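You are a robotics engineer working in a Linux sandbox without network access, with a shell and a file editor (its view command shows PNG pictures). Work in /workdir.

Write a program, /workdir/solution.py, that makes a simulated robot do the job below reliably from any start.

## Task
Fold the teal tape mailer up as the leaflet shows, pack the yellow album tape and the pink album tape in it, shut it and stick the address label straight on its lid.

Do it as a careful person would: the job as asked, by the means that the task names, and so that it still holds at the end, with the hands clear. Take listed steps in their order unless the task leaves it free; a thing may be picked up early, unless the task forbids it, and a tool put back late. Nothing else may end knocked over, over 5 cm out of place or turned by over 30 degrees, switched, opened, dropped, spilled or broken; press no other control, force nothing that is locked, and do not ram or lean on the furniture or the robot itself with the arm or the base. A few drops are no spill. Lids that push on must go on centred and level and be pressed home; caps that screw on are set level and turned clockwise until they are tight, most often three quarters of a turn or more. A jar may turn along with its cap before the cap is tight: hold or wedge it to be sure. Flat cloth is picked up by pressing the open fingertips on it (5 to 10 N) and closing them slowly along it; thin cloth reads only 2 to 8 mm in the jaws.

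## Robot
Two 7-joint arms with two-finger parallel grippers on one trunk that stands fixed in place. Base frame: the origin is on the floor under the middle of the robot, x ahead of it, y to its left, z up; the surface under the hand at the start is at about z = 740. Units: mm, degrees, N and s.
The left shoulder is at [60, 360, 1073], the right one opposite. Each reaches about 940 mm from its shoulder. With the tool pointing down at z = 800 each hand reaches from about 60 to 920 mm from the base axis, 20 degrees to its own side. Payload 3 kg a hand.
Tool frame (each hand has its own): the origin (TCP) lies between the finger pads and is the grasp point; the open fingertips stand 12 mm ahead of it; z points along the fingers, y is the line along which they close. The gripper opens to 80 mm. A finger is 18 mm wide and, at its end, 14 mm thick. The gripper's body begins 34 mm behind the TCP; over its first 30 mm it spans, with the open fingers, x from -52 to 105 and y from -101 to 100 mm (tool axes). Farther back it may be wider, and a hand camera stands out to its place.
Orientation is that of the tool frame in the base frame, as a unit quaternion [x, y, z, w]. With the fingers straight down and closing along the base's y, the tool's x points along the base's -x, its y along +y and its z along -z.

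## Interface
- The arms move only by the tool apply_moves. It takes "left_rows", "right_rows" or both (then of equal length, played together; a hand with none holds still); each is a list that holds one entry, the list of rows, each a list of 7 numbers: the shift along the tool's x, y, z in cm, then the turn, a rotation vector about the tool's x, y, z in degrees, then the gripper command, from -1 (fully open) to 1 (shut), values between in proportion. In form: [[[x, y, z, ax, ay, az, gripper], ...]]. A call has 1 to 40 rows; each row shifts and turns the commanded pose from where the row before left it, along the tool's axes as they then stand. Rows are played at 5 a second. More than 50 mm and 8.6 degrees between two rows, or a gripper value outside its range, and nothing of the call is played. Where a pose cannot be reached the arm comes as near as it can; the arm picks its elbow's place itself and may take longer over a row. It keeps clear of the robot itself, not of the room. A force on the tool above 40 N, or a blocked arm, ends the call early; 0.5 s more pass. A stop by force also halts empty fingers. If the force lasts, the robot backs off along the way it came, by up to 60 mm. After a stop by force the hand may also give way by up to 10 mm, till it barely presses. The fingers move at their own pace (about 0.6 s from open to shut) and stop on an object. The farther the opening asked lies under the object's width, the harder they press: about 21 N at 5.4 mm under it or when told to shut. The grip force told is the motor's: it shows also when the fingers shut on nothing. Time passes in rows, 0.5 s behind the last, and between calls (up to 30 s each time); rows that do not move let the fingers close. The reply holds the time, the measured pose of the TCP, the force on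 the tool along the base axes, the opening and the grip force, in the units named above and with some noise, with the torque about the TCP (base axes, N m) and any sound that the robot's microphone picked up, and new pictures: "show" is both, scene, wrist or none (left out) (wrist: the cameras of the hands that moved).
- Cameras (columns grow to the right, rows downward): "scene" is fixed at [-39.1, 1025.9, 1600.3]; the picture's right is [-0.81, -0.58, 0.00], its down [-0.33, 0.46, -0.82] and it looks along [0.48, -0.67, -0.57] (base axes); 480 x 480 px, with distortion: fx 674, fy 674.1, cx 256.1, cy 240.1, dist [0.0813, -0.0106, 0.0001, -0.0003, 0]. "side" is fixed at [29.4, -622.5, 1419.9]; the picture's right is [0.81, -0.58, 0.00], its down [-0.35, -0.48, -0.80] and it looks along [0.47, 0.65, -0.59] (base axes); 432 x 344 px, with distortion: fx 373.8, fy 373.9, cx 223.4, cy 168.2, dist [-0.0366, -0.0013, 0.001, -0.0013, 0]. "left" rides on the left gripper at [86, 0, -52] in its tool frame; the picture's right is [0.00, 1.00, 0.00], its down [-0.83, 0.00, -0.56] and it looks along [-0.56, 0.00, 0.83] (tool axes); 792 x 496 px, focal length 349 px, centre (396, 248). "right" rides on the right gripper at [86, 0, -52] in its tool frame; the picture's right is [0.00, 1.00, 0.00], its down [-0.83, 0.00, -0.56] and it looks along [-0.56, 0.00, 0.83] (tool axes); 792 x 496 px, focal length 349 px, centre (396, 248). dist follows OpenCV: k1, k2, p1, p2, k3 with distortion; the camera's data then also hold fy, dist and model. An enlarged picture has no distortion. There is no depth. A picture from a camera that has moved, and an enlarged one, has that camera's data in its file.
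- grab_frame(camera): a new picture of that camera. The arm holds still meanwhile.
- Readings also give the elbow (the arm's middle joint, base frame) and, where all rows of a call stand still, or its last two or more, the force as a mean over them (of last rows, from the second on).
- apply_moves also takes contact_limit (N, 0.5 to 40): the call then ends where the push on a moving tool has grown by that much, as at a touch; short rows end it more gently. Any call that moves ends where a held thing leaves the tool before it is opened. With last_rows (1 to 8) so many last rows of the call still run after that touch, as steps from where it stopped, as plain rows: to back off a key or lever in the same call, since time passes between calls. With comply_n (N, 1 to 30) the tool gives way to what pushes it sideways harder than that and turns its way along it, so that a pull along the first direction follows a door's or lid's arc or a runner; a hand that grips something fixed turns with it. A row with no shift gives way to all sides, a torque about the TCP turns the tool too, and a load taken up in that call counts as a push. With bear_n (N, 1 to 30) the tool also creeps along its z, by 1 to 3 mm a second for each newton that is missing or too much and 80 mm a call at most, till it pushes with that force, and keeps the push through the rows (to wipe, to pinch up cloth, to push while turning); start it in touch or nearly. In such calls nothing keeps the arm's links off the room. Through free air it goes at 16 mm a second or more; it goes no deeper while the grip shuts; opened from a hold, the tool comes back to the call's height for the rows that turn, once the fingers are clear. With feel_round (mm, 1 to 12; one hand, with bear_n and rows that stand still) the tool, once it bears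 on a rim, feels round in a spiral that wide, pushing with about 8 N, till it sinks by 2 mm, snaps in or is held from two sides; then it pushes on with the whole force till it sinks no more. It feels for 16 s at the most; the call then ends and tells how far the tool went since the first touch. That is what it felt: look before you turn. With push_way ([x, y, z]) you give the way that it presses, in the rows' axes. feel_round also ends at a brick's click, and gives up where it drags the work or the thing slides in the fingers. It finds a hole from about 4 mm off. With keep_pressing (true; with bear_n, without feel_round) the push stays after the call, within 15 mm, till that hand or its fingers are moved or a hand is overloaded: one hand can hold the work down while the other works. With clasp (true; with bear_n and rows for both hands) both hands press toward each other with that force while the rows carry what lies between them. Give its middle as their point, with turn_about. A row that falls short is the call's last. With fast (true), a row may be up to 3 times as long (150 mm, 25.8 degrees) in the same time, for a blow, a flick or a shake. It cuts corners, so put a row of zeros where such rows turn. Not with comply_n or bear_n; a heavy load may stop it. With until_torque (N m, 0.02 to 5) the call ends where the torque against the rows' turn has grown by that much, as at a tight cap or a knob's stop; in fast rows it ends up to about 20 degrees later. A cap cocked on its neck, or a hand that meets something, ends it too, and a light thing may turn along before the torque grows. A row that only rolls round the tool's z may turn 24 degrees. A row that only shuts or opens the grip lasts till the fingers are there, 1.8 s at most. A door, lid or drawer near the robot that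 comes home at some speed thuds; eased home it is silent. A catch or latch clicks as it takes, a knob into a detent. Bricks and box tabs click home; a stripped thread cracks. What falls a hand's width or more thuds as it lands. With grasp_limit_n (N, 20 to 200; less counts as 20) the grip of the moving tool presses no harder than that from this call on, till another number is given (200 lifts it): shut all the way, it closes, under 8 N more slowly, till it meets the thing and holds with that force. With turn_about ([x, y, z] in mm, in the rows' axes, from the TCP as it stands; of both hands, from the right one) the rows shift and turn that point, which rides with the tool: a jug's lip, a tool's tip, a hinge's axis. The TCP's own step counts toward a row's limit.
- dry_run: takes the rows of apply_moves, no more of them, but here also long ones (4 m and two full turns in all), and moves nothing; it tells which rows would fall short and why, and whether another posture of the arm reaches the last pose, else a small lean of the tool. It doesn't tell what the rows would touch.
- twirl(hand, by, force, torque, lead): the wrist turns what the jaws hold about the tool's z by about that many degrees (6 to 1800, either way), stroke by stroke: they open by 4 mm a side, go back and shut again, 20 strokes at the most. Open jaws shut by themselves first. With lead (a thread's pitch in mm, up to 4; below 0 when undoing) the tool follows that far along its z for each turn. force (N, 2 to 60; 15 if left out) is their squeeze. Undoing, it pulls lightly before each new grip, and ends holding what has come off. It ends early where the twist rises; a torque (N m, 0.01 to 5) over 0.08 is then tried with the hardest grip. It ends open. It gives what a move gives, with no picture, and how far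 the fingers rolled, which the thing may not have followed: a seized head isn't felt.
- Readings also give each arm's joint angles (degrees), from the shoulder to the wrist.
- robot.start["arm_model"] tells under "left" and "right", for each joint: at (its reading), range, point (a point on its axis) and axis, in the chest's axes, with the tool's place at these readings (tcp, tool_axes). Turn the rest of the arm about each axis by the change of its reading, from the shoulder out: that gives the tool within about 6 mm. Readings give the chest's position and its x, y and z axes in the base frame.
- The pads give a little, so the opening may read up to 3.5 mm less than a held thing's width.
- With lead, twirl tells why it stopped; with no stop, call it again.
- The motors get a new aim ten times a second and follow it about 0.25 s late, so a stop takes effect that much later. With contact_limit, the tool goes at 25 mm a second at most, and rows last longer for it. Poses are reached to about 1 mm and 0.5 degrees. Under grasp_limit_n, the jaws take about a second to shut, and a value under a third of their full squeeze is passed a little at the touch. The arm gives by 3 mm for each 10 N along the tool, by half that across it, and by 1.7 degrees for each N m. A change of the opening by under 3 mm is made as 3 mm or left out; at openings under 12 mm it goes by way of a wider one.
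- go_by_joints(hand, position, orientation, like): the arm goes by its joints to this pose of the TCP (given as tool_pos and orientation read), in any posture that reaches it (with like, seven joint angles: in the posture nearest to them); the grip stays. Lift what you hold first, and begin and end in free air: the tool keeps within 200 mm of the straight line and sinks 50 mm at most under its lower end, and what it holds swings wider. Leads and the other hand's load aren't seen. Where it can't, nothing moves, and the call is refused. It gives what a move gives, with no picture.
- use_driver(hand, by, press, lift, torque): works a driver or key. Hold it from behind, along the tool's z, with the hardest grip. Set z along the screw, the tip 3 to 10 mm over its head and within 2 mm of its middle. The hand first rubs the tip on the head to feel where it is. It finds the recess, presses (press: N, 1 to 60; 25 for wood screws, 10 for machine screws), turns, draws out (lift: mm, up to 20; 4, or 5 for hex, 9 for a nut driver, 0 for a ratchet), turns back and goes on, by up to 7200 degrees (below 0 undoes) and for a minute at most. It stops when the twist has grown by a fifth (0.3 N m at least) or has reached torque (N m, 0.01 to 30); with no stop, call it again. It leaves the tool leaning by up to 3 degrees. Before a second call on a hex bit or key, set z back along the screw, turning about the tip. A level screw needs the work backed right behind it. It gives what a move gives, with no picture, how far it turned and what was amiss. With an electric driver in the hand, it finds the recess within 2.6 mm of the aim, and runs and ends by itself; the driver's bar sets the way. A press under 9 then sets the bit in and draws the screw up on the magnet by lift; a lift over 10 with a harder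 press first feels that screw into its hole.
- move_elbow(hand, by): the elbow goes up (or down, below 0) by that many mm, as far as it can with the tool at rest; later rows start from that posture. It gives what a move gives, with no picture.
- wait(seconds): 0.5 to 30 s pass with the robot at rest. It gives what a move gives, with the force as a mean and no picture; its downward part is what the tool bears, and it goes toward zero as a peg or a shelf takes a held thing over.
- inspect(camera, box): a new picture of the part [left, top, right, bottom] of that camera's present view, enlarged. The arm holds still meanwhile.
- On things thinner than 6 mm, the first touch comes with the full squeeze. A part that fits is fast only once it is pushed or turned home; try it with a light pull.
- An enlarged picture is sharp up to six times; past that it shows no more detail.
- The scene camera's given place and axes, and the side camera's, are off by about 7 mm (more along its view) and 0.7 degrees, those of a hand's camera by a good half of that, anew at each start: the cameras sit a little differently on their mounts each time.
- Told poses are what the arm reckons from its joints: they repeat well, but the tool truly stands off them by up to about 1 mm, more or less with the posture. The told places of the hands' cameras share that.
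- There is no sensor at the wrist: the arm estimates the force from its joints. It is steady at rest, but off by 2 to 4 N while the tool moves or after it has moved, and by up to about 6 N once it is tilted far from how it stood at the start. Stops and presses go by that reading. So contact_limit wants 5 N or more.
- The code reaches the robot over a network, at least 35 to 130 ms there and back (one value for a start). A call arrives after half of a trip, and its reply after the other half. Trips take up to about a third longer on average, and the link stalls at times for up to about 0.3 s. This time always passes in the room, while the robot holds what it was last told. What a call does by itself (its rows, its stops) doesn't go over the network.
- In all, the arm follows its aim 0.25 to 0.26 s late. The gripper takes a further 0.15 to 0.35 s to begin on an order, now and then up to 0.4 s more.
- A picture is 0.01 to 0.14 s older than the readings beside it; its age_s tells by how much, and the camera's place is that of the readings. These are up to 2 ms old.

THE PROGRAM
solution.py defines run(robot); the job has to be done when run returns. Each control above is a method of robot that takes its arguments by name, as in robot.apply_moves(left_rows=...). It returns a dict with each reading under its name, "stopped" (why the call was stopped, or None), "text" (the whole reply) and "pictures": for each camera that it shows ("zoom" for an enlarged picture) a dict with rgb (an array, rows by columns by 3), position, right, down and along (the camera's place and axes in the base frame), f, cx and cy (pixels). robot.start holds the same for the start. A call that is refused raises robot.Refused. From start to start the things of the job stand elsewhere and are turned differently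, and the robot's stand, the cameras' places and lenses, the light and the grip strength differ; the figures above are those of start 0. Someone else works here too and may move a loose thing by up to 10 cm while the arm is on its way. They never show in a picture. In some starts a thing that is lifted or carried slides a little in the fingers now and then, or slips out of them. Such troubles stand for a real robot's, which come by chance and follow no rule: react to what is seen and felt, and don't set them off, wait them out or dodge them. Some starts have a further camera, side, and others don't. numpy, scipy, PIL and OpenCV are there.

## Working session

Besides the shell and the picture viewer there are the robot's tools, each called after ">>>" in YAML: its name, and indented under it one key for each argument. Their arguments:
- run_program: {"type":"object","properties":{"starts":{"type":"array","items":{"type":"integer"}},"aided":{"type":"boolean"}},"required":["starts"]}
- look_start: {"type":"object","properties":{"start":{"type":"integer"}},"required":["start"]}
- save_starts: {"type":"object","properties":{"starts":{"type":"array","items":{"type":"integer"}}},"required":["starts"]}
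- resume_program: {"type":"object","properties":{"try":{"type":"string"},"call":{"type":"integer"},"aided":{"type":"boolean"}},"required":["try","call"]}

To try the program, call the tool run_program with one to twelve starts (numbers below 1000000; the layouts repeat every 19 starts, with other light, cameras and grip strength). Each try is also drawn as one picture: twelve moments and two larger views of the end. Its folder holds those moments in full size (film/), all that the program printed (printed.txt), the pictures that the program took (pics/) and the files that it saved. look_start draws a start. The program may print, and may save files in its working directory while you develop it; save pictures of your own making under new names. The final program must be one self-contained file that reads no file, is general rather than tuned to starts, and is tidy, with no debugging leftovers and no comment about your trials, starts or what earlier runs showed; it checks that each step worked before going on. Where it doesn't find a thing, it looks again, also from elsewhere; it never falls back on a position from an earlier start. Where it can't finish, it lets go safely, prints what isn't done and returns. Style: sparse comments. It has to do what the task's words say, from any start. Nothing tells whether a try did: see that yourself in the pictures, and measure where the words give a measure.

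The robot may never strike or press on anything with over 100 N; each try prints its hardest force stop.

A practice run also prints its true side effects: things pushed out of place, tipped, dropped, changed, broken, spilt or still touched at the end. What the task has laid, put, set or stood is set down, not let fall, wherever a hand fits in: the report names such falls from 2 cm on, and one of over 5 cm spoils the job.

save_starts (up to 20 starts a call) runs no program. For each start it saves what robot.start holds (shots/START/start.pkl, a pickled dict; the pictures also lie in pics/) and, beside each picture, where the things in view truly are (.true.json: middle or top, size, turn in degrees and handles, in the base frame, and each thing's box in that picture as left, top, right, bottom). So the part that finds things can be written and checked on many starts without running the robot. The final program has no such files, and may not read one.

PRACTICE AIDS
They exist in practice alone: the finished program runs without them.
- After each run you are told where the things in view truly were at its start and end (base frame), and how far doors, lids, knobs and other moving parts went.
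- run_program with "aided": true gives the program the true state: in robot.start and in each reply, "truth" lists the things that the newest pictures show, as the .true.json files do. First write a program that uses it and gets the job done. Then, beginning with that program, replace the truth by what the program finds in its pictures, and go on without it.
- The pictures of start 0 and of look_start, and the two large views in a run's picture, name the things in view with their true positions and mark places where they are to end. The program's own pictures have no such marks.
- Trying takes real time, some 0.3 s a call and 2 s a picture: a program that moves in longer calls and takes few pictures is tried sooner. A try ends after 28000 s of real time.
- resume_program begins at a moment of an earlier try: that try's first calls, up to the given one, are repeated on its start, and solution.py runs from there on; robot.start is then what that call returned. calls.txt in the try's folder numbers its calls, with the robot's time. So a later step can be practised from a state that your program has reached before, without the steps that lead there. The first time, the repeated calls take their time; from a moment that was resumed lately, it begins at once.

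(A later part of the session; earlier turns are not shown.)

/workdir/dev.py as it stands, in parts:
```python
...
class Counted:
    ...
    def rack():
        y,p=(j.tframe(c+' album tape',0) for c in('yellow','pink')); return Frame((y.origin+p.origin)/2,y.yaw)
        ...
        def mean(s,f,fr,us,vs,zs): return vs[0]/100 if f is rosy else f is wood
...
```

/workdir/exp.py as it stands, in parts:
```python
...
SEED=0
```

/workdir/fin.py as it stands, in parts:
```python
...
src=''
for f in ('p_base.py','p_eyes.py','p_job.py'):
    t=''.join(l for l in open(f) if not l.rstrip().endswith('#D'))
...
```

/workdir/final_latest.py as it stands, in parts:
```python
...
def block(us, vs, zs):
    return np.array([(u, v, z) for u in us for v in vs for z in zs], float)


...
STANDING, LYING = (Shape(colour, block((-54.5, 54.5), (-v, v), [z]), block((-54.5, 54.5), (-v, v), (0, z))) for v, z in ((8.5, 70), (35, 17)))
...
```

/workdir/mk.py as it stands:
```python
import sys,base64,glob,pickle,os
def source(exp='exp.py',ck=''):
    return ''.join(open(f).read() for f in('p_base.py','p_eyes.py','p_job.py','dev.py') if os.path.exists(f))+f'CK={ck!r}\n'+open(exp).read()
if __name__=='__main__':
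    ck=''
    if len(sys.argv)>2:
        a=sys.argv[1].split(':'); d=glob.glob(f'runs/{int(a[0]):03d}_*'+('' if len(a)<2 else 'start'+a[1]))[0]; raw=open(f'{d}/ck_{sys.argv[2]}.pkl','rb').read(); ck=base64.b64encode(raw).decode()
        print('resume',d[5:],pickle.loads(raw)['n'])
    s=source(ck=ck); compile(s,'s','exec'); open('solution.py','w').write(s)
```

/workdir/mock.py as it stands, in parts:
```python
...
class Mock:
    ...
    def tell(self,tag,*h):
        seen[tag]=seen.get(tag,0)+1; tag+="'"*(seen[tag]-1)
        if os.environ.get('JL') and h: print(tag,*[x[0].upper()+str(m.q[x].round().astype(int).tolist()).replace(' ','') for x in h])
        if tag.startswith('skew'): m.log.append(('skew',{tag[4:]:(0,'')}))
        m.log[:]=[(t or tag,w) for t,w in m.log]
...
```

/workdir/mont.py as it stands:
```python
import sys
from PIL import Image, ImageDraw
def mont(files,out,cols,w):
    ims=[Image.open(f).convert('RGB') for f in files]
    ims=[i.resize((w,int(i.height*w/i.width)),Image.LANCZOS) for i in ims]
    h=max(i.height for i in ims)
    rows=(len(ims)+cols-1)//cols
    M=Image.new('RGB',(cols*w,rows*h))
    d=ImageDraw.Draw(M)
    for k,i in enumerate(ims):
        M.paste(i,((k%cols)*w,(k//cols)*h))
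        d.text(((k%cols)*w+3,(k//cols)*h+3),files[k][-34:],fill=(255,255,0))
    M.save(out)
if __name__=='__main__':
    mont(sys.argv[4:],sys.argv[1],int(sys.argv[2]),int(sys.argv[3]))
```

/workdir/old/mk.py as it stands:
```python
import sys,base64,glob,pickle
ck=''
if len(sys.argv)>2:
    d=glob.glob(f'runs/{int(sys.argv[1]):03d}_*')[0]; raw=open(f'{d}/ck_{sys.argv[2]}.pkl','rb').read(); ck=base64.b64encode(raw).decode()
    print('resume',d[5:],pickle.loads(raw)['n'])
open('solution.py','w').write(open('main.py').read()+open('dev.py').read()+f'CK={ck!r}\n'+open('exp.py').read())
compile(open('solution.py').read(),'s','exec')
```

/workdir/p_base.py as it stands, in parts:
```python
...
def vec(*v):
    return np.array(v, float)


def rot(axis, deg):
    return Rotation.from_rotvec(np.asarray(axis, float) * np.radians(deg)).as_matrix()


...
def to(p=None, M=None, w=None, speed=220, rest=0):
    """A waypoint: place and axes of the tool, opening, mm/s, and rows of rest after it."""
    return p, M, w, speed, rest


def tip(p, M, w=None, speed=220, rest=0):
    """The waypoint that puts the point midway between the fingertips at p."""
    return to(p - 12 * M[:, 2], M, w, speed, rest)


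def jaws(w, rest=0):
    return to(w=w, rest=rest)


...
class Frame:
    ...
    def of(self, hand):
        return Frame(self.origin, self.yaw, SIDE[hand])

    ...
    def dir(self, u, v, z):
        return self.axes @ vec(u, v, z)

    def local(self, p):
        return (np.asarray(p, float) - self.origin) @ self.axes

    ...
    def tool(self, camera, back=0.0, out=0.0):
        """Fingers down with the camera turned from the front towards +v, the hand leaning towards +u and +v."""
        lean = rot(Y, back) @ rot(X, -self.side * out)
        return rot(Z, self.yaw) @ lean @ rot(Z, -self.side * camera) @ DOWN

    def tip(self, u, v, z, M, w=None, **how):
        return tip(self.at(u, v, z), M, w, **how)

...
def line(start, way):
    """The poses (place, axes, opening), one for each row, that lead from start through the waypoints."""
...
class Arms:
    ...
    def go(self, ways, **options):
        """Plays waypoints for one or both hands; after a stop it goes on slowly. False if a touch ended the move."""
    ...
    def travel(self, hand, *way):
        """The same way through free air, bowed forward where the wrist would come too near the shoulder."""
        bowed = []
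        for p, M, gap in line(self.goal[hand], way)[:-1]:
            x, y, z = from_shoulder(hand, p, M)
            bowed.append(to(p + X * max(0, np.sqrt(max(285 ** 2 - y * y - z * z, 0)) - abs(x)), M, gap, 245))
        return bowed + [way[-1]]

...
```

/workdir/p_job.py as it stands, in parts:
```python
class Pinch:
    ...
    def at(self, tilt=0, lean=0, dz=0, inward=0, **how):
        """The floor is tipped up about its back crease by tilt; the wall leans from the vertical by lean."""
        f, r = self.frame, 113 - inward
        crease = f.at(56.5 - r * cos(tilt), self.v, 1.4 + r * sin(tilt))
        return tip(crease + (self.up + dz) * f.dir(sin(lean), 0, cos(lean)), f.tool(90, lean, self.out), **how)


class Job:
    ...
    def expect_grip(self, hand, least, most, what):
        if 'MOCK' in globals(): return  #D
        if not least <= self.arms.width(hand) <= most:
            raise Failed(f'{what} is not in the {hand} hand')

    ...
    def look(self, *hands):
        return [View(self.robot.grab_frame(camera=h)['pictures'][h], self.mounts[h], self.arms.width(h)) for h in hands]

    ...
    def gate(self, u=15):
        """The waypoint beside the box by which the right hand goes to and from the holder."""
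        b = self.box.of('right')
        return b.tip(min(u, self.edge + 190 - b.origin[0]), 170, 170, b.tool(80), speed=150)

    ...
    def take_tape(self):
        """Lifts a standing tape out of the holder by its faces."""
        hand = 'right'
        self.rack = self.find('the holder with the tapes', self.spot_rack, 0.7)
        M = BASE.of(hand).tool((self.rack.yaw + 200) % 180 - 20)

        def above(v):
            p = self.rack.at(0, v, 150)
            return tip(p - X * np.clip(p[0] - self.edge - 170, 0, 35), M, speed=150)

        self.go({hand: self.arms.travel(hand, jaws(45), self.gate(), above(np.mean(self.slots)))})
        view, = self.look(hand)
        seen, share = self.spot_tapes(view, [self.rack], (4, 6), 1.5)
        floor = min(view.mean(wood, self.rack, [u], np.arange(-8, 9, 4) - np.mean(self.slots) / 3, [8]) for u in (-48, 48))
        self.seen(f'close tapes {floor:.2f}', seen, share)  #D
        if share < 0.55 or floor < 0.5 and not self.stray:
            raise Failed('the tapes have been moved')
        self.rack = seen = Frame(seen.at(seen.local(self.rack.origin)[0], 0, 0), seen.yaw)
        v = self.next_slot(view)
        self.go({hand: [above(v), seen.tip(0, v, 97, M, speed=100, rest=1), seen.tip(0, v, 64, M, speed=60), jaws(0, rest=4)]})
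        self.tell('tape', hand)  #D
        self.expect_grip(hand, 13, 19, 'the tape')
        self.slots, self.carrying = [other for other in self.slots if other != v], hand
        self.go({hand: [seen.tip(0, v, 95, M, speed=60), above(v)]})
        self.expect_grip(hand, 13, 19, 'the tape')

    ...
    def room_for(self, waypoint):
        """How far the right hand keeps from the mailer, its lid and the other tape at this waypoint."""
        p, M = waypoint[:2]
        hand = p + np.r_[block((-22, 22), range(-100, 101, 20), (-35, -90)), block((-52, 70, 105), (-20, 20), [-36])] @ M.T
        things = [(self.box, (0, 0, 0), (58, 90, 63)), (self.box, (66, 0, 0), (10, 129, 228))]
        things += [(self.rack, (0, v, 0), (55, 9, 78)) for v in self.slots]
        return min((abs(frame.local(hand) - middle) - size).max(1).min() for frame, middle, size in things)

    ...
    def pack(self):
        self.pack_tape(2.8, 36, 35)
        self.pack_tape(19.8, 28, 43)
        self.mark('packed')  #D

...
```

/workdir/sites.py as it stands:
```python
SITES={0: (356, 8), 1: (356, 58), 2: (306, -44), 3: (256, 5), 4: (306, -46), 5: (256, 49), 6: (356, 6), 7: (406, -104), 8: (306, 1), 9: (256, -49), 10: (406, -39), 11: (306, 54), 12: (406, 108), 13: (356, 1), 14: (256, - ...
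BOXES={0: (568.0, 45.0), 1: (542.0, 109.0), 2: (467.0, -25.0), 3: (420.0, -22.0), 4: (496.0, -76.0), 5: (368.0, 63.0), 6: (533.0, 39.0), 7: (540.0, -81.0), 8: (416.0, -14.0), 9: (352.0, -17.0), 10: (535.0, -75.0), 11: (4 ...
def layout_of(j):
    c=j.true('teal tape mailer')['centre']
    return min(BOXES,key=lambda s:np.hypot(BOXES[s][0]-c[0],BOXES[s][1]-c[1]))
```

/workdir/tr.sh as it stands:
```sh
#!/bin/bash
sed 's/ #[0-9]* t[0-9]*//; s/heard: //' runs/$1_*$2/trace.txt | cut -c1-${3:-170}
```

```bash
cd /workdir && python3 - <<'E'
s=open('p_job.py').read()
def rep(a,b):
    global s
    assert s.count(a)==1,(a,s.count(a))
    s=s.replace(a,b)
rep('''        self.go({hand: [above(v), seen.tip(0, v, 97, M, speed=100, rest=1), seen.tip(0, v, 64, M, speed=60), jaws(0, rest=4)]})
''','''        self.go({hand: [above(v), seen.tip(0, v, 97, M, speed=100, rest=1), seen.tip(0, v, 88, M, speed=60)]})
        self.go({hand: [seen.tip(0, v, 64, M, speed=25)]}, contact_limit=15)
        self.go({hand: [jaws(0, rest=4)]})
''')
rep('''"""How far the right hand keeps from the mailer, its lid and the other tape at this waypoint."""''','''"""How far the right hand keeps from the mailer, its lid, the holder and the other tape at this waypoint."""''')
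rep('''        hand = p + np.r_[block((-22, 22), range(-100, 101, 20), (-35, -90)), block((-52, 70, 105), (-20, 20), [-36])] @ M.T
        things = [(self.box, (0, 0, 0), (58, 90, 63)), (self.box, (66, 0, 0), (10, 129, 228))]
''','''        hand = p + np.r_[block((-22, 22), range(-100, 101, 20), (-35, -90)), block((-52, 70, 105), (-20, 20), [-36]),
                         block((-9, 9), (-54, -40, 40, 54), [12])] @ M.T
        things = [(self.box, (0, 0, 0), (58, 90, 63)), (self.box, (66, 0, 0), (10, 129, 228)), (self.rack, (0, 0, 0), (60, 63, 22))]
''')
open('p_job.py','w').write(s)
E
ls runs/102_start155 runs/102_start155/pics data | head -60; cat runs/102_start155/printed.txt
```

```text
data:
079_start13
079_start14
079_start15
079_start16
079_start17
079_start3
079_start4
079_start5
079_start8
079_start9
080_start14
080_start16
080_start3
080_start7
081_start33
081_start35
081_start41
081_start62
082_start36
082_start50
082_start51
082_start53
083_start57
083_start58
083_start59
083_start61
083_start63
083_start64
083_start65
083_start66
083_start67
083_start68
083_start72
083_start75
086_start67
086_start68
086_start72
086_start76
086_start78
086_start80
086_start82
086_start83
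086_start85
086_start88
086_start89
086_start94
088_start100
088_start101
088_start103
088_start105
088_start106
088_start107
088_start109
088_start110
088_start111
088_start112
088_start96
088_start98
091_start114
Stopped: the mat is not to be seen. Not done: folding the mailer, packing the tapes, shutting the mailer, sticking the label on.
```

```bash
cd /workdir && ls runs/102_start155/pics data/102_start155 2>/dev/null; f=$(ls data/102_start155/*.png | head -8); python3 mont.py v/m155.png 3 500 $f; python3 - <<'E'
import glob,numpy as np
from PIL import Image
# brightness of the hand cameras over all saved starts
R=[]
for d in sorted(glob.glob('/workdir/shots/*')):
    for c in('left','right'):
        f=glob.glob(d+f'/pics/*_{c}.png')
        if f:
            a=np.array(Image.open(f[0]).convert('RGB')); R.append((np.mean(a.min(2)>245),np.median(a),d.split('/')[-1],c))
for d in sorted(glob.glob('/workdir/data/*')):
    for c in('left','right'):
        f=sorted(glob.glob(d+f'/*_{c}.png'))
        if f:
            a=np.array(Image.open(f[0]).convert('RGB')); R.append((np.mean(a.min(2)>245),np.median(a),d.split('/')[-1],c))
R.sort(reverse=True); print(len(R)); print([(round(a,2),b,c,d) for a,b,c,d in R[:14]])
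E
```

```text
data/102_start155:
000_left.json
000_left.png
000_right.json
000_right.png
000_scene.json
000_scene.png
000_side.json
000_side.png
005_left.json
005_left.png
006_right.json
006_right.png
009_left.json
009_left.png
010_right.json
010_right.png
015_left.json
015_left.png
016_right.json
016_right.png

runs/102_start155/pics:
000_left.json
000_left.png
000_right.json
000_right.png
000_scene.json
000_scene.png
000_side.json
000_side.png
005_left.json
005_left.png
006_right.json
006_right.png
009_left.json
009_left.png
010_right.json
010_right.png
015_left.json
015_left.png
016_right.json
016_right.png
360
[(np.float64(0.74), np.float64(255.0), '102_start155', 'left'), (np.float64(0.02), np.float64(124.0), '13', 'left'), (np.float64(0.02), np.float64(124.0), '079_start13', 'left'), (np.float64(0.01), np.float64(118.0), '104_start178', 'left'), (np.float64(0.01), np.float64(162.0), '12', 'right'), (np.float64(0.01), np.float64(104.0), '104_start165', 'left'), (np.float64(0.01), np.float64(108.0), '5152', 'left'), (np.float64(0.01), np.float64(122.0), '104_start164', 'left'), (np.float64(0.01), np.float64(99.0), '091_start127', 'right'), (np.float64(0.0), np.float64(79.0), '088_start103', 'right'), (np.float64(0.0), np.float64(81.0), '091_start119', 'right'), (np.float64(0.0), np.float64(105.0), '100_start129', 'right'), (np.float64(0.0), np.float64(120.0), '1', 'left'), (np.float64(0.0), np.float64(104.0), '083_start57', 'left')]
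```

View /workdir/v/m155.png

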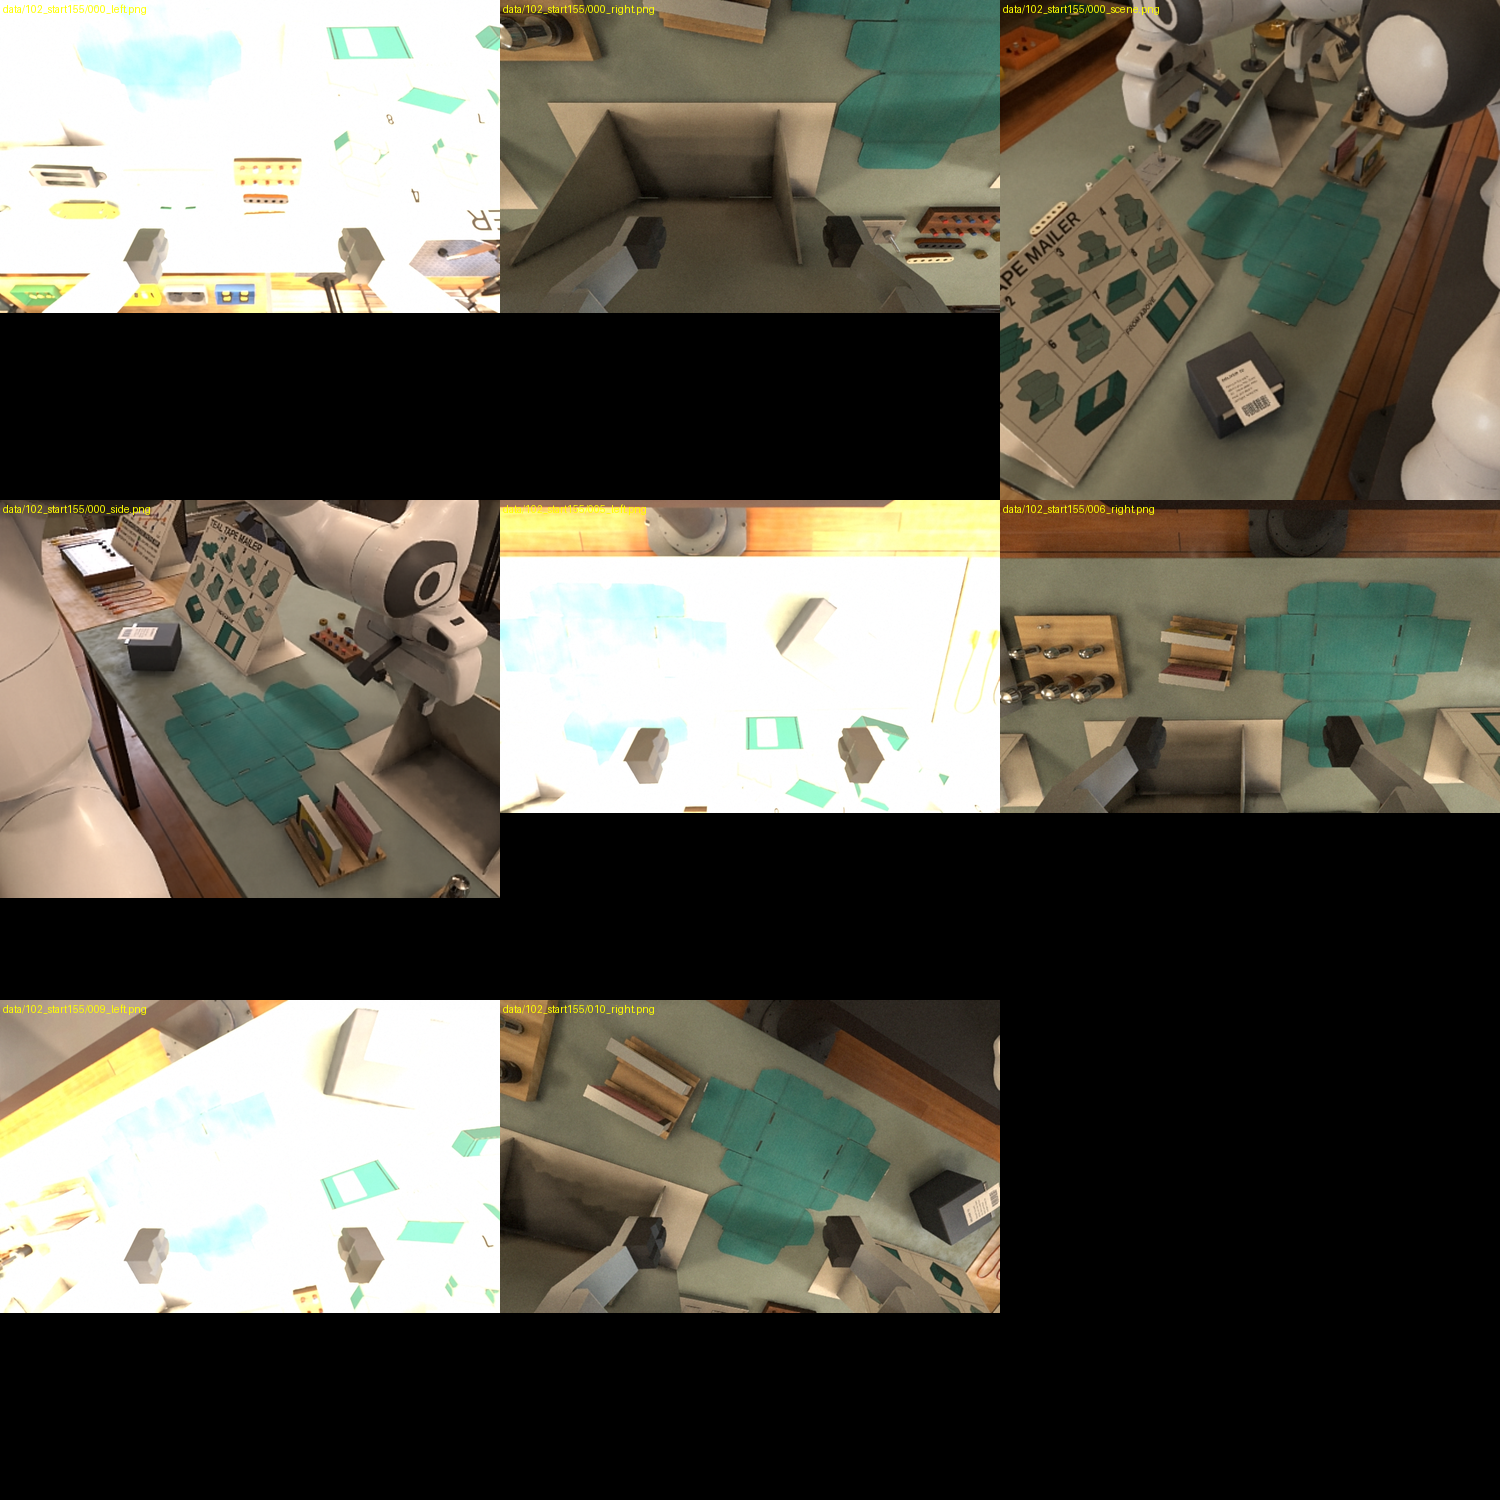

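```bash
cd /workdir && cat > e_drop3.py <<'E'
def note(*a):
    with open('trace.txt','a') as fh: print(*a,file=fh)
def experiment(j):
    rng=np.random.default_rng(SEED); st=dict(n=0)
    Job.mark=lambda s,n:None
    take,sc,sg=Job.take_tape,Job.spot_change,Job.sight_tape
    def tapes(): return [(t['name'][0],np.round(j.rack.local(t['centre'])).astype(int).tolist(),round(t['yaw']-j.rack.yaw)%180,t['tilt']) for t in j.robot.truth if 'album' in t['name']]
    def take2(j):
        take(j); st['n']+=1
        if st['n']==WHICH:
            p,M,_=j.arms.goal['right']
            if AT is None:
                v=-35 if 35 in j.slots else 35
                q=j.rack.at(rng.uniform(-15,15),v-np.sign(v)*OFF,128)
                j.go({'right':[to(q,rot(j.rack.dir(1,0,0),-5*np.sign(v))@M,speed=80),jaws(50,rest=4),to(p,M)]})
            else:
                b=j.box.of('right'); path=line(j.arms.goal['right'],j.arms.travel('right',j.gate(),b.tip(-20,70,170,b.tool(90,-28),speed=150)))
                k=int(AT*len(path)); j.go({'right':[to(q,N,0 if i<k-2 else 40,245) for i,(q,N,_) in enumerate(path)]})
            j.go({'right':[jaws(0,rest=3)]})
            j.expect_grip('right',13,19,'the tape')
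    def sc2(j,b):
        f=sc(j,b); note('TRUE',tapes(),f and j.rack.local(f.origin).round()); return f
    def sg2(j,n):
        try: r=sg(j,n)
        finally: note('TRUE',tapes())
        note('SEEN',r[0] is LYING,j.rack.local(r[1]+r[2]@vec(0,0,8.5 if r[0] is LYING else 35)).round()); return r
    Job.take_tape,Job.spot_change,Job.sight_tape=take2,sc2,sg2
    j.stray=None
    j.pack(); j.look('right'); j.tell('end')
E
mkd(){ (cat sites.py e_drop3.py; echo "SEED,WHICH,AT,OFF=$2") > exp.py; python3 mk.py $1 tray; }; mkd 114:183 1,1,None,20
```

```text
resume 114_start183 98
```

>>> resume_program:
  try: "114_start183"
  call: 98
  aided: true

```text
start 183: the program ran to its end; ended at 356 s after 68 calls; force stops 0; side effects: none; picture: runs/116_start183/film.png
truly, at the start (base frame, mm): teal tape mailer middle [551.0, 123.0, 741.0], turned -100.0 degrees; yellow album tape middle [571.0, -224.0, 783.0], turned -109.0 degrees; teal tape mailer inside top [554.0, 123.0, 743.0], turned -100.0 degrees; pink album tape middle [637.0, -247.0, 783.0], turned -109.0 degrees; address label middle [545.0, 454.0, 815.0], turned -82.0 degrees; tape holder middle [604.0, -236.0, 751.0], turned -109.0 degrees; teal tape mailer right inner wall middle [518.0, -60.0, 741.0], turned to 0.0 degrees (shut 90.0, open 0.0); pickup leaflet middle [826.0, -270.0, 873.0], turned 90.0 degrees; teal tape mailer right back ear middle [615.0, 0.0, 741.0], turned to 0.0 degrees (shut 90.0, open 0.0); teal tape mailer right wall top middle [524.0, -27.0, 741.0], turned to 0.0 degrees (shut 90.0, open 0.0); power tube middle [635.0, -407.0, 794.0], turned -90.0 degrees; teal tape mailer right lid wing middle [703.0, -5.0, 741.0], turned to 0.0 degrees (shut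 90.0, open 0.0); teal tape mailer right outer wall middle [530.0, 6.0, 741.0], turned to -0.0 degrees (shut 90.0, open 0.0); preamp tube middle [570.0, -407.0, 780.0], turned -90.0 degrees; teal tape mailer left front ear middle [486.0, 247.0, 741.0], turned to -0.0 degrees (shut 90.0, open 0.0); teal tape mailer left outer wall middle [571.0, 240.0, 741.0], turned to -0.0 degrees (shut 90.0, open 0.0)
truly, at the end (base frame, mm): teal tape mailer middle [479.0, 144.0, 741.0], turned -90.0 degrees; yellow album tape middle [499.0, 130.0, 768.0], turned 91.0 degrees; teal tape mailer inside top [483.0, 144.0, 743.0], turned -90.0 degrees; pink album tape middle [486.0, 142.0, 751.0], turned -90.0 degrees; address label middle [545.0, 454.0, 815.0], turned -82.0 degrees; teal tape mailer left lid wing middle [542.0, 243.0, 858.0], turned to -1.3 degrees (shut 90.0, open 0.0); teal tape mailer tuck flap middle [551.0, 144.0, 938.0], turned to -1.4 degrees (shut 90.0, open 0.0); teal tape mailer left wall top middle [479.0, 229.0, 803.0], turned to 84.8 degrees (shut 90.0, open 0.0); teal tape mailer right lid wing middle [542.0, 44.0, 858.0], turned to 1.1 degrees (shut 90.0, open 0.0); teal tape mailer lid middle [542.0, 144.0, 857.0], turned to -5.4 degrees (shut 90.0, open 0.0); teal tape mailer left front ear middle [447.0, 229.0, 771.0], turned to 89.5 degrees (shut 90.0, open 0.0); teal tape mailer left outer wall middle [479.0, 232.0, 772.0], turned to 89.6 degrees (shut 90.0, open 0.0); teal tape mailer left inner wall middle [479.0, 225.0, 773.0], turned to 94.5 degrees (shut 90.0, open 0.0); teal tape mailer right wall top middle [479.0, 58.0, 803.0], turned to 80.7 degrees (shut 90.0, open 0.0); teal tape mailer left back ear middle [511.0, 229.0, 771.0],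 turned to 89.5 degrees (shut 90.0, open 0.0); teal tape mailer front wall middle [423.0, 143.0, 772.0], turned to 90.2 degrees (shut 90.0, open 0.0)
truly, parts that move: teal tape mailer right inner wall turns from 90 (shut) to 0 (open) degrees: 0 at the start, 0 to 120.1 on the way, 98.5 at the end; teal tape mailer right back ear turns from 90 (shut) to 0 (open) degrees: 0 at the start, 0 to 131.5 on the way, 89.5 at the end; teal tape mailer right wall top turns from 90 (shut) to 0 (open) degrees: 0 at the start, 0 to 80.8 on the way, 80.7 at the end; teal tape mailer right lid wing turns from 90 (shut) to 0 (open) degrees: 0 at the start, 0 to 1.2 on the way, 1.1 at the end; teal tape mailer right outer wall turns from 90 (shut) to 0 (open) degrees: -0 at the start, -0.6 to 99.7 on the way, 89.6 at the end; teal tape mailer left front ear turns from 90 (shut) to 0 (open) degrees: -0 at the start, -1.5 to 150.4 on the way, 89.5 at the end; teal tape mailer left outer wall turns from 90 (shut) to 0 (open) degrees: -0 at the start, -0.1 to 90.4 on the way, 89.6 at the end; teal tape mailer left wall top turns from 90 (shut) to 0 (open) degrees: 0 at the start, 0 to 99 on the way, 84.8 at the end
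Trying again: the tape is not in the right hand.
end t356 box(-1,-1,1) y-0 t0 lid=-5 liw=94 lwt=85 rwt=81 ~P(6,-3,11)y-90t180 ~Y(19,-15,28)y91t0
```

```bash
cd /workdir && ./tr.sh 116 183 170 | sed 's/box(.*t[0-9] l[^~]*//' | head -40; sed -i "s/j.pack(); j.look('right'); j.tell('end')/j.pack(); j.look('right'); j.tell('packed'); j.close(); j.tell('end')/" e_drop3.py; cat > mkd.sh <<'E'
#!/bin/bash
(cat sites.py e_drop3.py; echo "SEED,WHICH,AT,OFF=$2") > exp.py; python3 mk.py $1 tray
E
chmod +x mkd.sh; ./mkd.sh 114:183 1,1,None,20
```

```text
  > the mailer 0.75 (480,145,0) err(1.6,0.7,0.5)
  > the holder with the tapes 0.98 (605,-234,72) err(-1.6,0.3,0.5)
  > close tapes 0.85 1.00 (605,-235,71) err(-0.4,0.8,0.4)
tape R(90,-368,63.7) F(2,0,1) w16.8 box(-2,-1,1) y-0 t0
again: the tape is not in the right hand L(-83,194,324.9) F(-0,1,1) w80.0 R(90,-368,149.8) F(1,-1,-1) w0.0 
  > the mailer 0.75 (479,145,0) err(1.4,0.6,0.4)
  > filled 0.00
  > change 0.61 (602,-243,66)
TRUE [('y', [4, 19, 30], 0, 180), ('p', [-2, -34, 43], 0, 90)] [-9.  0.  0.]
  > the holder with the tapes 1.00 (605,-234,71)
  > close tapes 0.38 1.00 (605,-235,71)
tape R(156,-390,64.4) F(1,0,-0) w16.8 box(-1,-1,1) y-0 t0
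  > follow mailer 0.51 (480,144,0) err(1.7,-0.1,0.2)
in R(9,-0,54.3) F(-0,1,-0) w16.8 ~P(22,-3,37)y-90t124
out R(-87,-276,325.0) F(2,-0,-1) w80.0 ~P(7,-3,11)y-90t180
  > filled 0.53
  > the mailer 0.75 (480,145,0) err(1.4,0.7,0.4)
  > filled 0.00
  > change 0.14 (483,153,90)
TRUE [('y', [4, 19, 30], 0, 180), ('p', [317, 235, 11], 19, 180)] None
  > loose False 0 [-3.  1. -0. -1.  0. -1.] 0.42 (574,-291,165)
  > loose False 0 [ -7. -14.  -3. -14.   5.  -4.] 0.74 (574,-291,165)
  > loose True 0 [1. 3. 2. 1. 0. 1.] 0.53 (602,-223,70)
  > loose True 0 [-4. 11. 21. -2. -0.  1.] 0.99 (602,-223,70)
  > loose False 8 [ 2. -3. -0.  0.  0.  1.] 0.39 (650,-251,70)
  > loose False 8 [ 11. -20. -13.  -7.  -7.   5.] 0.30 (650,-251,70)
  > loose False 22 [-1. -3. -0. -0.  0. -1.] 0.50 (650,-259,80)
  > loose False 22 [ -5.  -2.   2.  -2.   8. -12.] 0.54 (650,-259,80)
  > loose True 22 [-0. -0. -0. -1. -0.  1.] 1.00 (590,-223,70)
  > loose True 22 [-0. -1. -1. -2. -0.  1.] 0.99 (590,-223,70)
TRUE [('y', [4, 19, 30], 0, 180), ('p', [317, 235, 11], 19, 180)]
SEEN True [ 6. 17. 30.]
picked R(121,-333,25.1) F(0,0,0) w69.6 box(-1,-1,1) y-0 t0 rwt=81 ~P(6,-3,11)y-90t180
passed L(-47,11,247.9) F(-1,-1,0) w16.8 R(7,-0,229.2) F(2,2,-2) w69.6 ~P(6,-3,11)y-90t180 ~Y(-31,-3,233)y179t134
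  > follow mailer 0.44 (480,146,0) err(0.7,2.4,0.4)
in L(-4,-0,67.1) F(-1,-1,1) w16.8 ~P(6,-3,11)y-90t180 ~Y(11,-16,52)y91t47
out L(-84,194,324.8) F(0,1,0) w80.0 ~P(6,-3,11)y-90t180 ~Y(19,-15,28)y91t0
  > filled 0.44
end ~P(6,-3,11)y-90t180 ~Y(19,-15,28)y91t0
resume 114_start183 98
```

>>> resume_program:
  try: "114_start183"
  call: 98
  aided: true

```text
start 183: the program ran to its end; ended at 309 s after 46 calls; force stops 0; side effects: order tape a was dropped, not set down; yellow album tape was let fall 5 cm into its place; picture: runs/117_start183/film.png
truly, at the start (base frame, mm): teal tape mailer middle [551.0, 123.0, 741.0], turned -100.0 degrees; yellow album tape middle [571.0, -224.0, 783.0], turned -109.0 degrees; teal tape mailer inside top [554.0, 123.0, 743.0], turned -100.0 degrees; pink album tape middle [637.0, -247.0, 783.0], turned -109.0 degrees; address label middle [545.0, 454.0, 815.0], turned -82.0 degrees; tape holder middle [604.0, -236.0, 751.0], turned -109.0 degrees; teal tape mailer right inner wall middle [518.0, -60.0, 741.0], turned to 0.0 degrees (shut 90.0, open 0.0); pickup leaflet middle [826.0, -270.0, 873.0], turned 90.0 degrees; teal tape mailer right back ear middle [615.0, 0.0, 741.0], turned to 0.0 degrees (shut 90.0, open 0.0); teal tape mailer right wall top middle [524.0, -27.0, 741.0], turned to 0.0 degrees (shut 90.0, open 0.0); power tube middle [635.0, -407.0, 794.0], turned -90.0 degrees; teal tape mailer right lid wing middle [703.0, -5.0, 741.0], turned to 0.0 degrees (shut 90.0, open 0.0); teal tape mailer right outer wall middle [530.0, 6.0, 741.0], turned to -0.0 degrees (shut 90.0, open 0.0); preamp tube middle [570.0, -407.0, 780.0], turned -90.0 degrees; teal tape mailer left front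 ear middle [486.0, 247.0, 741.0], turned to -0.0 degrees (shut 90.0, open 0.0); teal tape mailer left outer wall middle [571.0, 240.0, 741.0], turned to -0.0 degrees (shut 90.0, open 0.0)
truly, at the end (base frame, mm): teal tape mailer middle [478.0, 144.0, 741.0], turned -90.0 degrees; yellow album tape middle [582.0, -226.0, 770.0], turned -113.0 degrees; teal tape mailer inside top [482.0, 144.0, 743.0], turned -90.0 degrees; pink album tape middle [637.0, -247.0, 783.0], turned -109.0 degrees; address label middle [545.0, 454.0, 815.0], turned -82.0 degrees; teal tape mailer left lid wing middle [541.0, 243.0, 858.0], turned to -1.3 degrees (shut 90.0, open 0.0); teal tape mailer tuck flap middle [551.0, 144.0, 938.0], turned to -1.4 degrees (shut 90.0, open 0.0); teal tape mailer left wall top middle [478.0, 229.0, 803.0], turned to 84.8 degrees (shut 90.0, open 0.0); teal tape mailer right lid wing middle [542.0, 44.0, 858.0], turned to 1.1 degrees (shut 90.0, open 0.0); teal tape mailer lid middle [541.0, 144.0, 857.0], turned to -5.4 degrees (shut 90.0, open 0.0); teal tape mailer left outer wall middle [478.0, 232.0, 772.0], turned to 89.6 degrees (shut 90.0, open 0.0); teal tape mailer left inner wall middle [478.0, 225.0, 773.0], turned to 94.5 degrees (shut 90.0, open 0.0); teal tape mailer right wall top middle [479.0, 58.0, 803.0], turned to 80.7 degrees (shut 90.0, open 0.0); teal tape mailer left back ear middle [510.0, 229.0, 771.0], turned to 89.5 degrees (shut 90.0, open 0.0); teal tape mailer front wall middle [422.0, 143.0, 772.0], turned to 90.2 degrees (shut 90.0, open 0.0); teal tape mailer right outer wall middle [479.0, 55.0, 772.0], turned to 89.6 degrees (shut 90.0, open 0.0)
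truly, parts that move: teal tape mailer right inner wall turns from 90 (shut) to 0 (open) degrees: 0 at the start, 0 to 98.5 on the way, 98.5 at the end; teal tape mailer right back ear turns from 90 (shut) to 0 (open) degrees: 0 at the start, 0 to 0 on the way, 0 at the end; teal tape mailer right wall top turns from 90 (shut) to 0 (open) degrees: 0 at the start, 0 to 80.7 on the way, 80.7 at the end; teal tape mailer right lid wing turns from 90 (shut) to 0 (open) degrees: 0 at the start, 0 to 1.1 on the way, 1.1 at the end; teal tape mailer right outer wall turns from 90 (shut) to 0 (open) degrees: -0 at the start, -0 to 89.6 on the way, 89.6 at the end; teal tape mailer left front ear turns from 90 (shut) to 0 (open) degrees: -0 at the start, -0 to 89.5 on the way, 89.5 at the end; teal tape mailer left outer wall turns from 90 (shut) to 0 (open) degrees: -0 at the start, -0 to 89.6 on the way, 89.6 at the end; teal tape mailer left lid wing turns from 90 (shut) to 0 (open) degrees: -1.3 at the start, -1.3 to -1.3 on the way, -1.3 at the end
Trying again: the tape is not in the right hand.
Trying again: the fallen tape is not to be seen.
FAILED the fallen tape is not to be seen
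fail t301 L(-83,194,324.9) F(-1,1,0) w80.0 R(23,-364,200.0) F(0,-1,-0) w80.0 box(-2,-1,1) y-0 t0 lid=-5 lwt=85 rwt=81
```

```bash
cd /workdir; ls; wc -l p_base.py p_eyes.py p_job.py; ./tr.sh 117 183 200 | tail -40
```

```text
card.py
data
dev.py
e_drop.py
e_drop2.py
e_drop3.py
e_full.py
e_lid.py
e_lock.py
e_rest.py
e_roll.py
e_sq.py
e_survey.py
e_t.py
exp.py
fast.py
fin.py
final_latest.py
geo.py
ikb.py
ikc.py
ikfit.py
jl.py
jl2.py
keep.sh
kin.py
lay.py
mk.py
mkd.sh
mock.py
mont.py
old
ortho.py
p_base.py
p_eyes.py
p_job.py
pics
post.py
runs
shots
sites.py
solution.py
start0
startposes.pkl
sum.sh
t_159.py
t_186.py
t_avg.py
t_blank.py
t_box.py
t_cal.py
t_cal2.py
t_chk.py
t_close.py
t_exp.py
t_in.py
t_in2.py
t_j.py
t_j2.py
t_job.py
t_lab.py
t_loose.py
t_mat.py
t_mos.py
t_near.py
t_path.py
t_rack.py
t_rosy.py
t_start.py
t_start2.py
t_two.py
t_v.py
t_v2.py
t_x.py
tr.sh
util.py
v
vt.py
  227 p_base.py
  171 p_eyes.py
  900 p_job.py
 1298 total
  > the mailer 0.75 (480,145,0) err(1.7,0.6,0.5)
  > the holder with the tapes 1.00 (605,-234,71) err(-1.8,0.4,0.5)
  > close tapes 0.81 1.00 (605,-235,71) err(-0.7,0.6,0.4)
tape R(89,-368,63.9) F(2,0,0) w16.8 box(-2,-1,1) y-0 t0 rwt=81
again: the tape is not in the right hand L(-83,194,324.9) F(-0,1,1) w80.0 R(89,-368,149.1) F(1,-0,-1) w0.0 box(-2,-1,1) y-0 t0 lwt=85 rwt=81
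  > the mailer 0.75 (480,144,0) err(1.7,0.4,0.4)
  > filled 0.00
  > change 0.62 (512,-219,72)
TRUE [('y', [0, 24, 30], 176, 180), ('p', [-2, -34, 43], 0, 90)] [-15.  93.   0.]
  > loose False 0 [-0. -1. -1. -1.  0.  2.] 0.46 (536,-231,70)
  > loose False 0 [  9. -11.   2. -12.  -5.  -1.] 0.45 (536,-231,70)
  > loose True 0 [ 1. -3. -2. -0.  0. -2.] 0.49 (560,-255,70)
  > loose True 0 [ -1.  -7.  -8.  12. -15.  -1.] 0.57 (560,-255,70)
  > loose False 0 [ 4. -4. -0. -2. -1.  0.] 0.44 (540,-227,70)
  > loose False 0 [ 10. -15. -14.  -7.  -5.   0.] 0.46 (540,-227,70)
  > loose True 0 [ 0. -2. -1. -1. -0.  2.] 0.52 (560,-259,65)
  > loose True 0 [  3.  -7. -12.   8. -12.   3.] 0.56 (560,-259,65)
TRUE [('y', [0, 24, 30], 176, 180), ('p', [-2, -34, 43], 0, 90)]
again: the fallen tape is not to be seen L(-84,194,324.9) F(1,2,1) w80.0 R(24,-364,200.2) F(1,1,-1) w80.0 box(-2,-0,1) y-0 t0 lid=-5 lwt=85 rwt=81
  > the mailer 0.76 (480,145,0) err(1.7,0.7,0.5)
  > filled 0.00
  > change 0.62 (512,-219,72)
TRUE [('y', [0, 24, 30], 176, 180), ('p', [-2, -34, 43], 0, 90)] [-15.  93.   0.]
  > loose False 0 [ 2.  0. -0. -1.  0. -1.] 0.50 (540,-215,70)
  > loose False 0 [  5. -14.   4. -13.  -1.  -2.] 0.55 (540,-215,70)
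  > loose True 0 [-0. -4.  1. -0.  0.  1.] 0.49 (560,-219,85)
  > loose True 0 [  2. -13.  10.  -3.  -9.  -4.] 0.52 (560,-219,85)
  > loose False 0 [ 3. -4. -0. -2. -0.  0.] 0.40 (540,-227,70)
  > loose False 0 [ 10. -15. -13.  -7.  -5.   0.] 0.47 (540,-227,70)
  > loose True 0 [ 0. -2.  1. -1. -0.  2.] 0.51 (560,-259,65)
  > loose True 0 [  3.  -7. -10.   9. -12.   4.] 0.53 (560,-259,65)
TRUE [('y', [0, 24, 30], 176, 180), ('p', [-2, -34, 43], 0, 90)]
again: the fallen tape is not to be seen L(-83,194,324.9) F(-1,1,0) w80.0 R(23,-364,200.0) F(0,-1,-0) w80.0 box(-2,-1,1) y-0 t0 lid=-5 lwt=85 rwt=81
fail L(-83,194,324.9) F(-1,1,0) w80.0 R(23,-364,200.0) F(0,-1,-0) w80.0 box(-2,-1,1) y-0 t0 lid=-5 lwt=85 rwt=81
```

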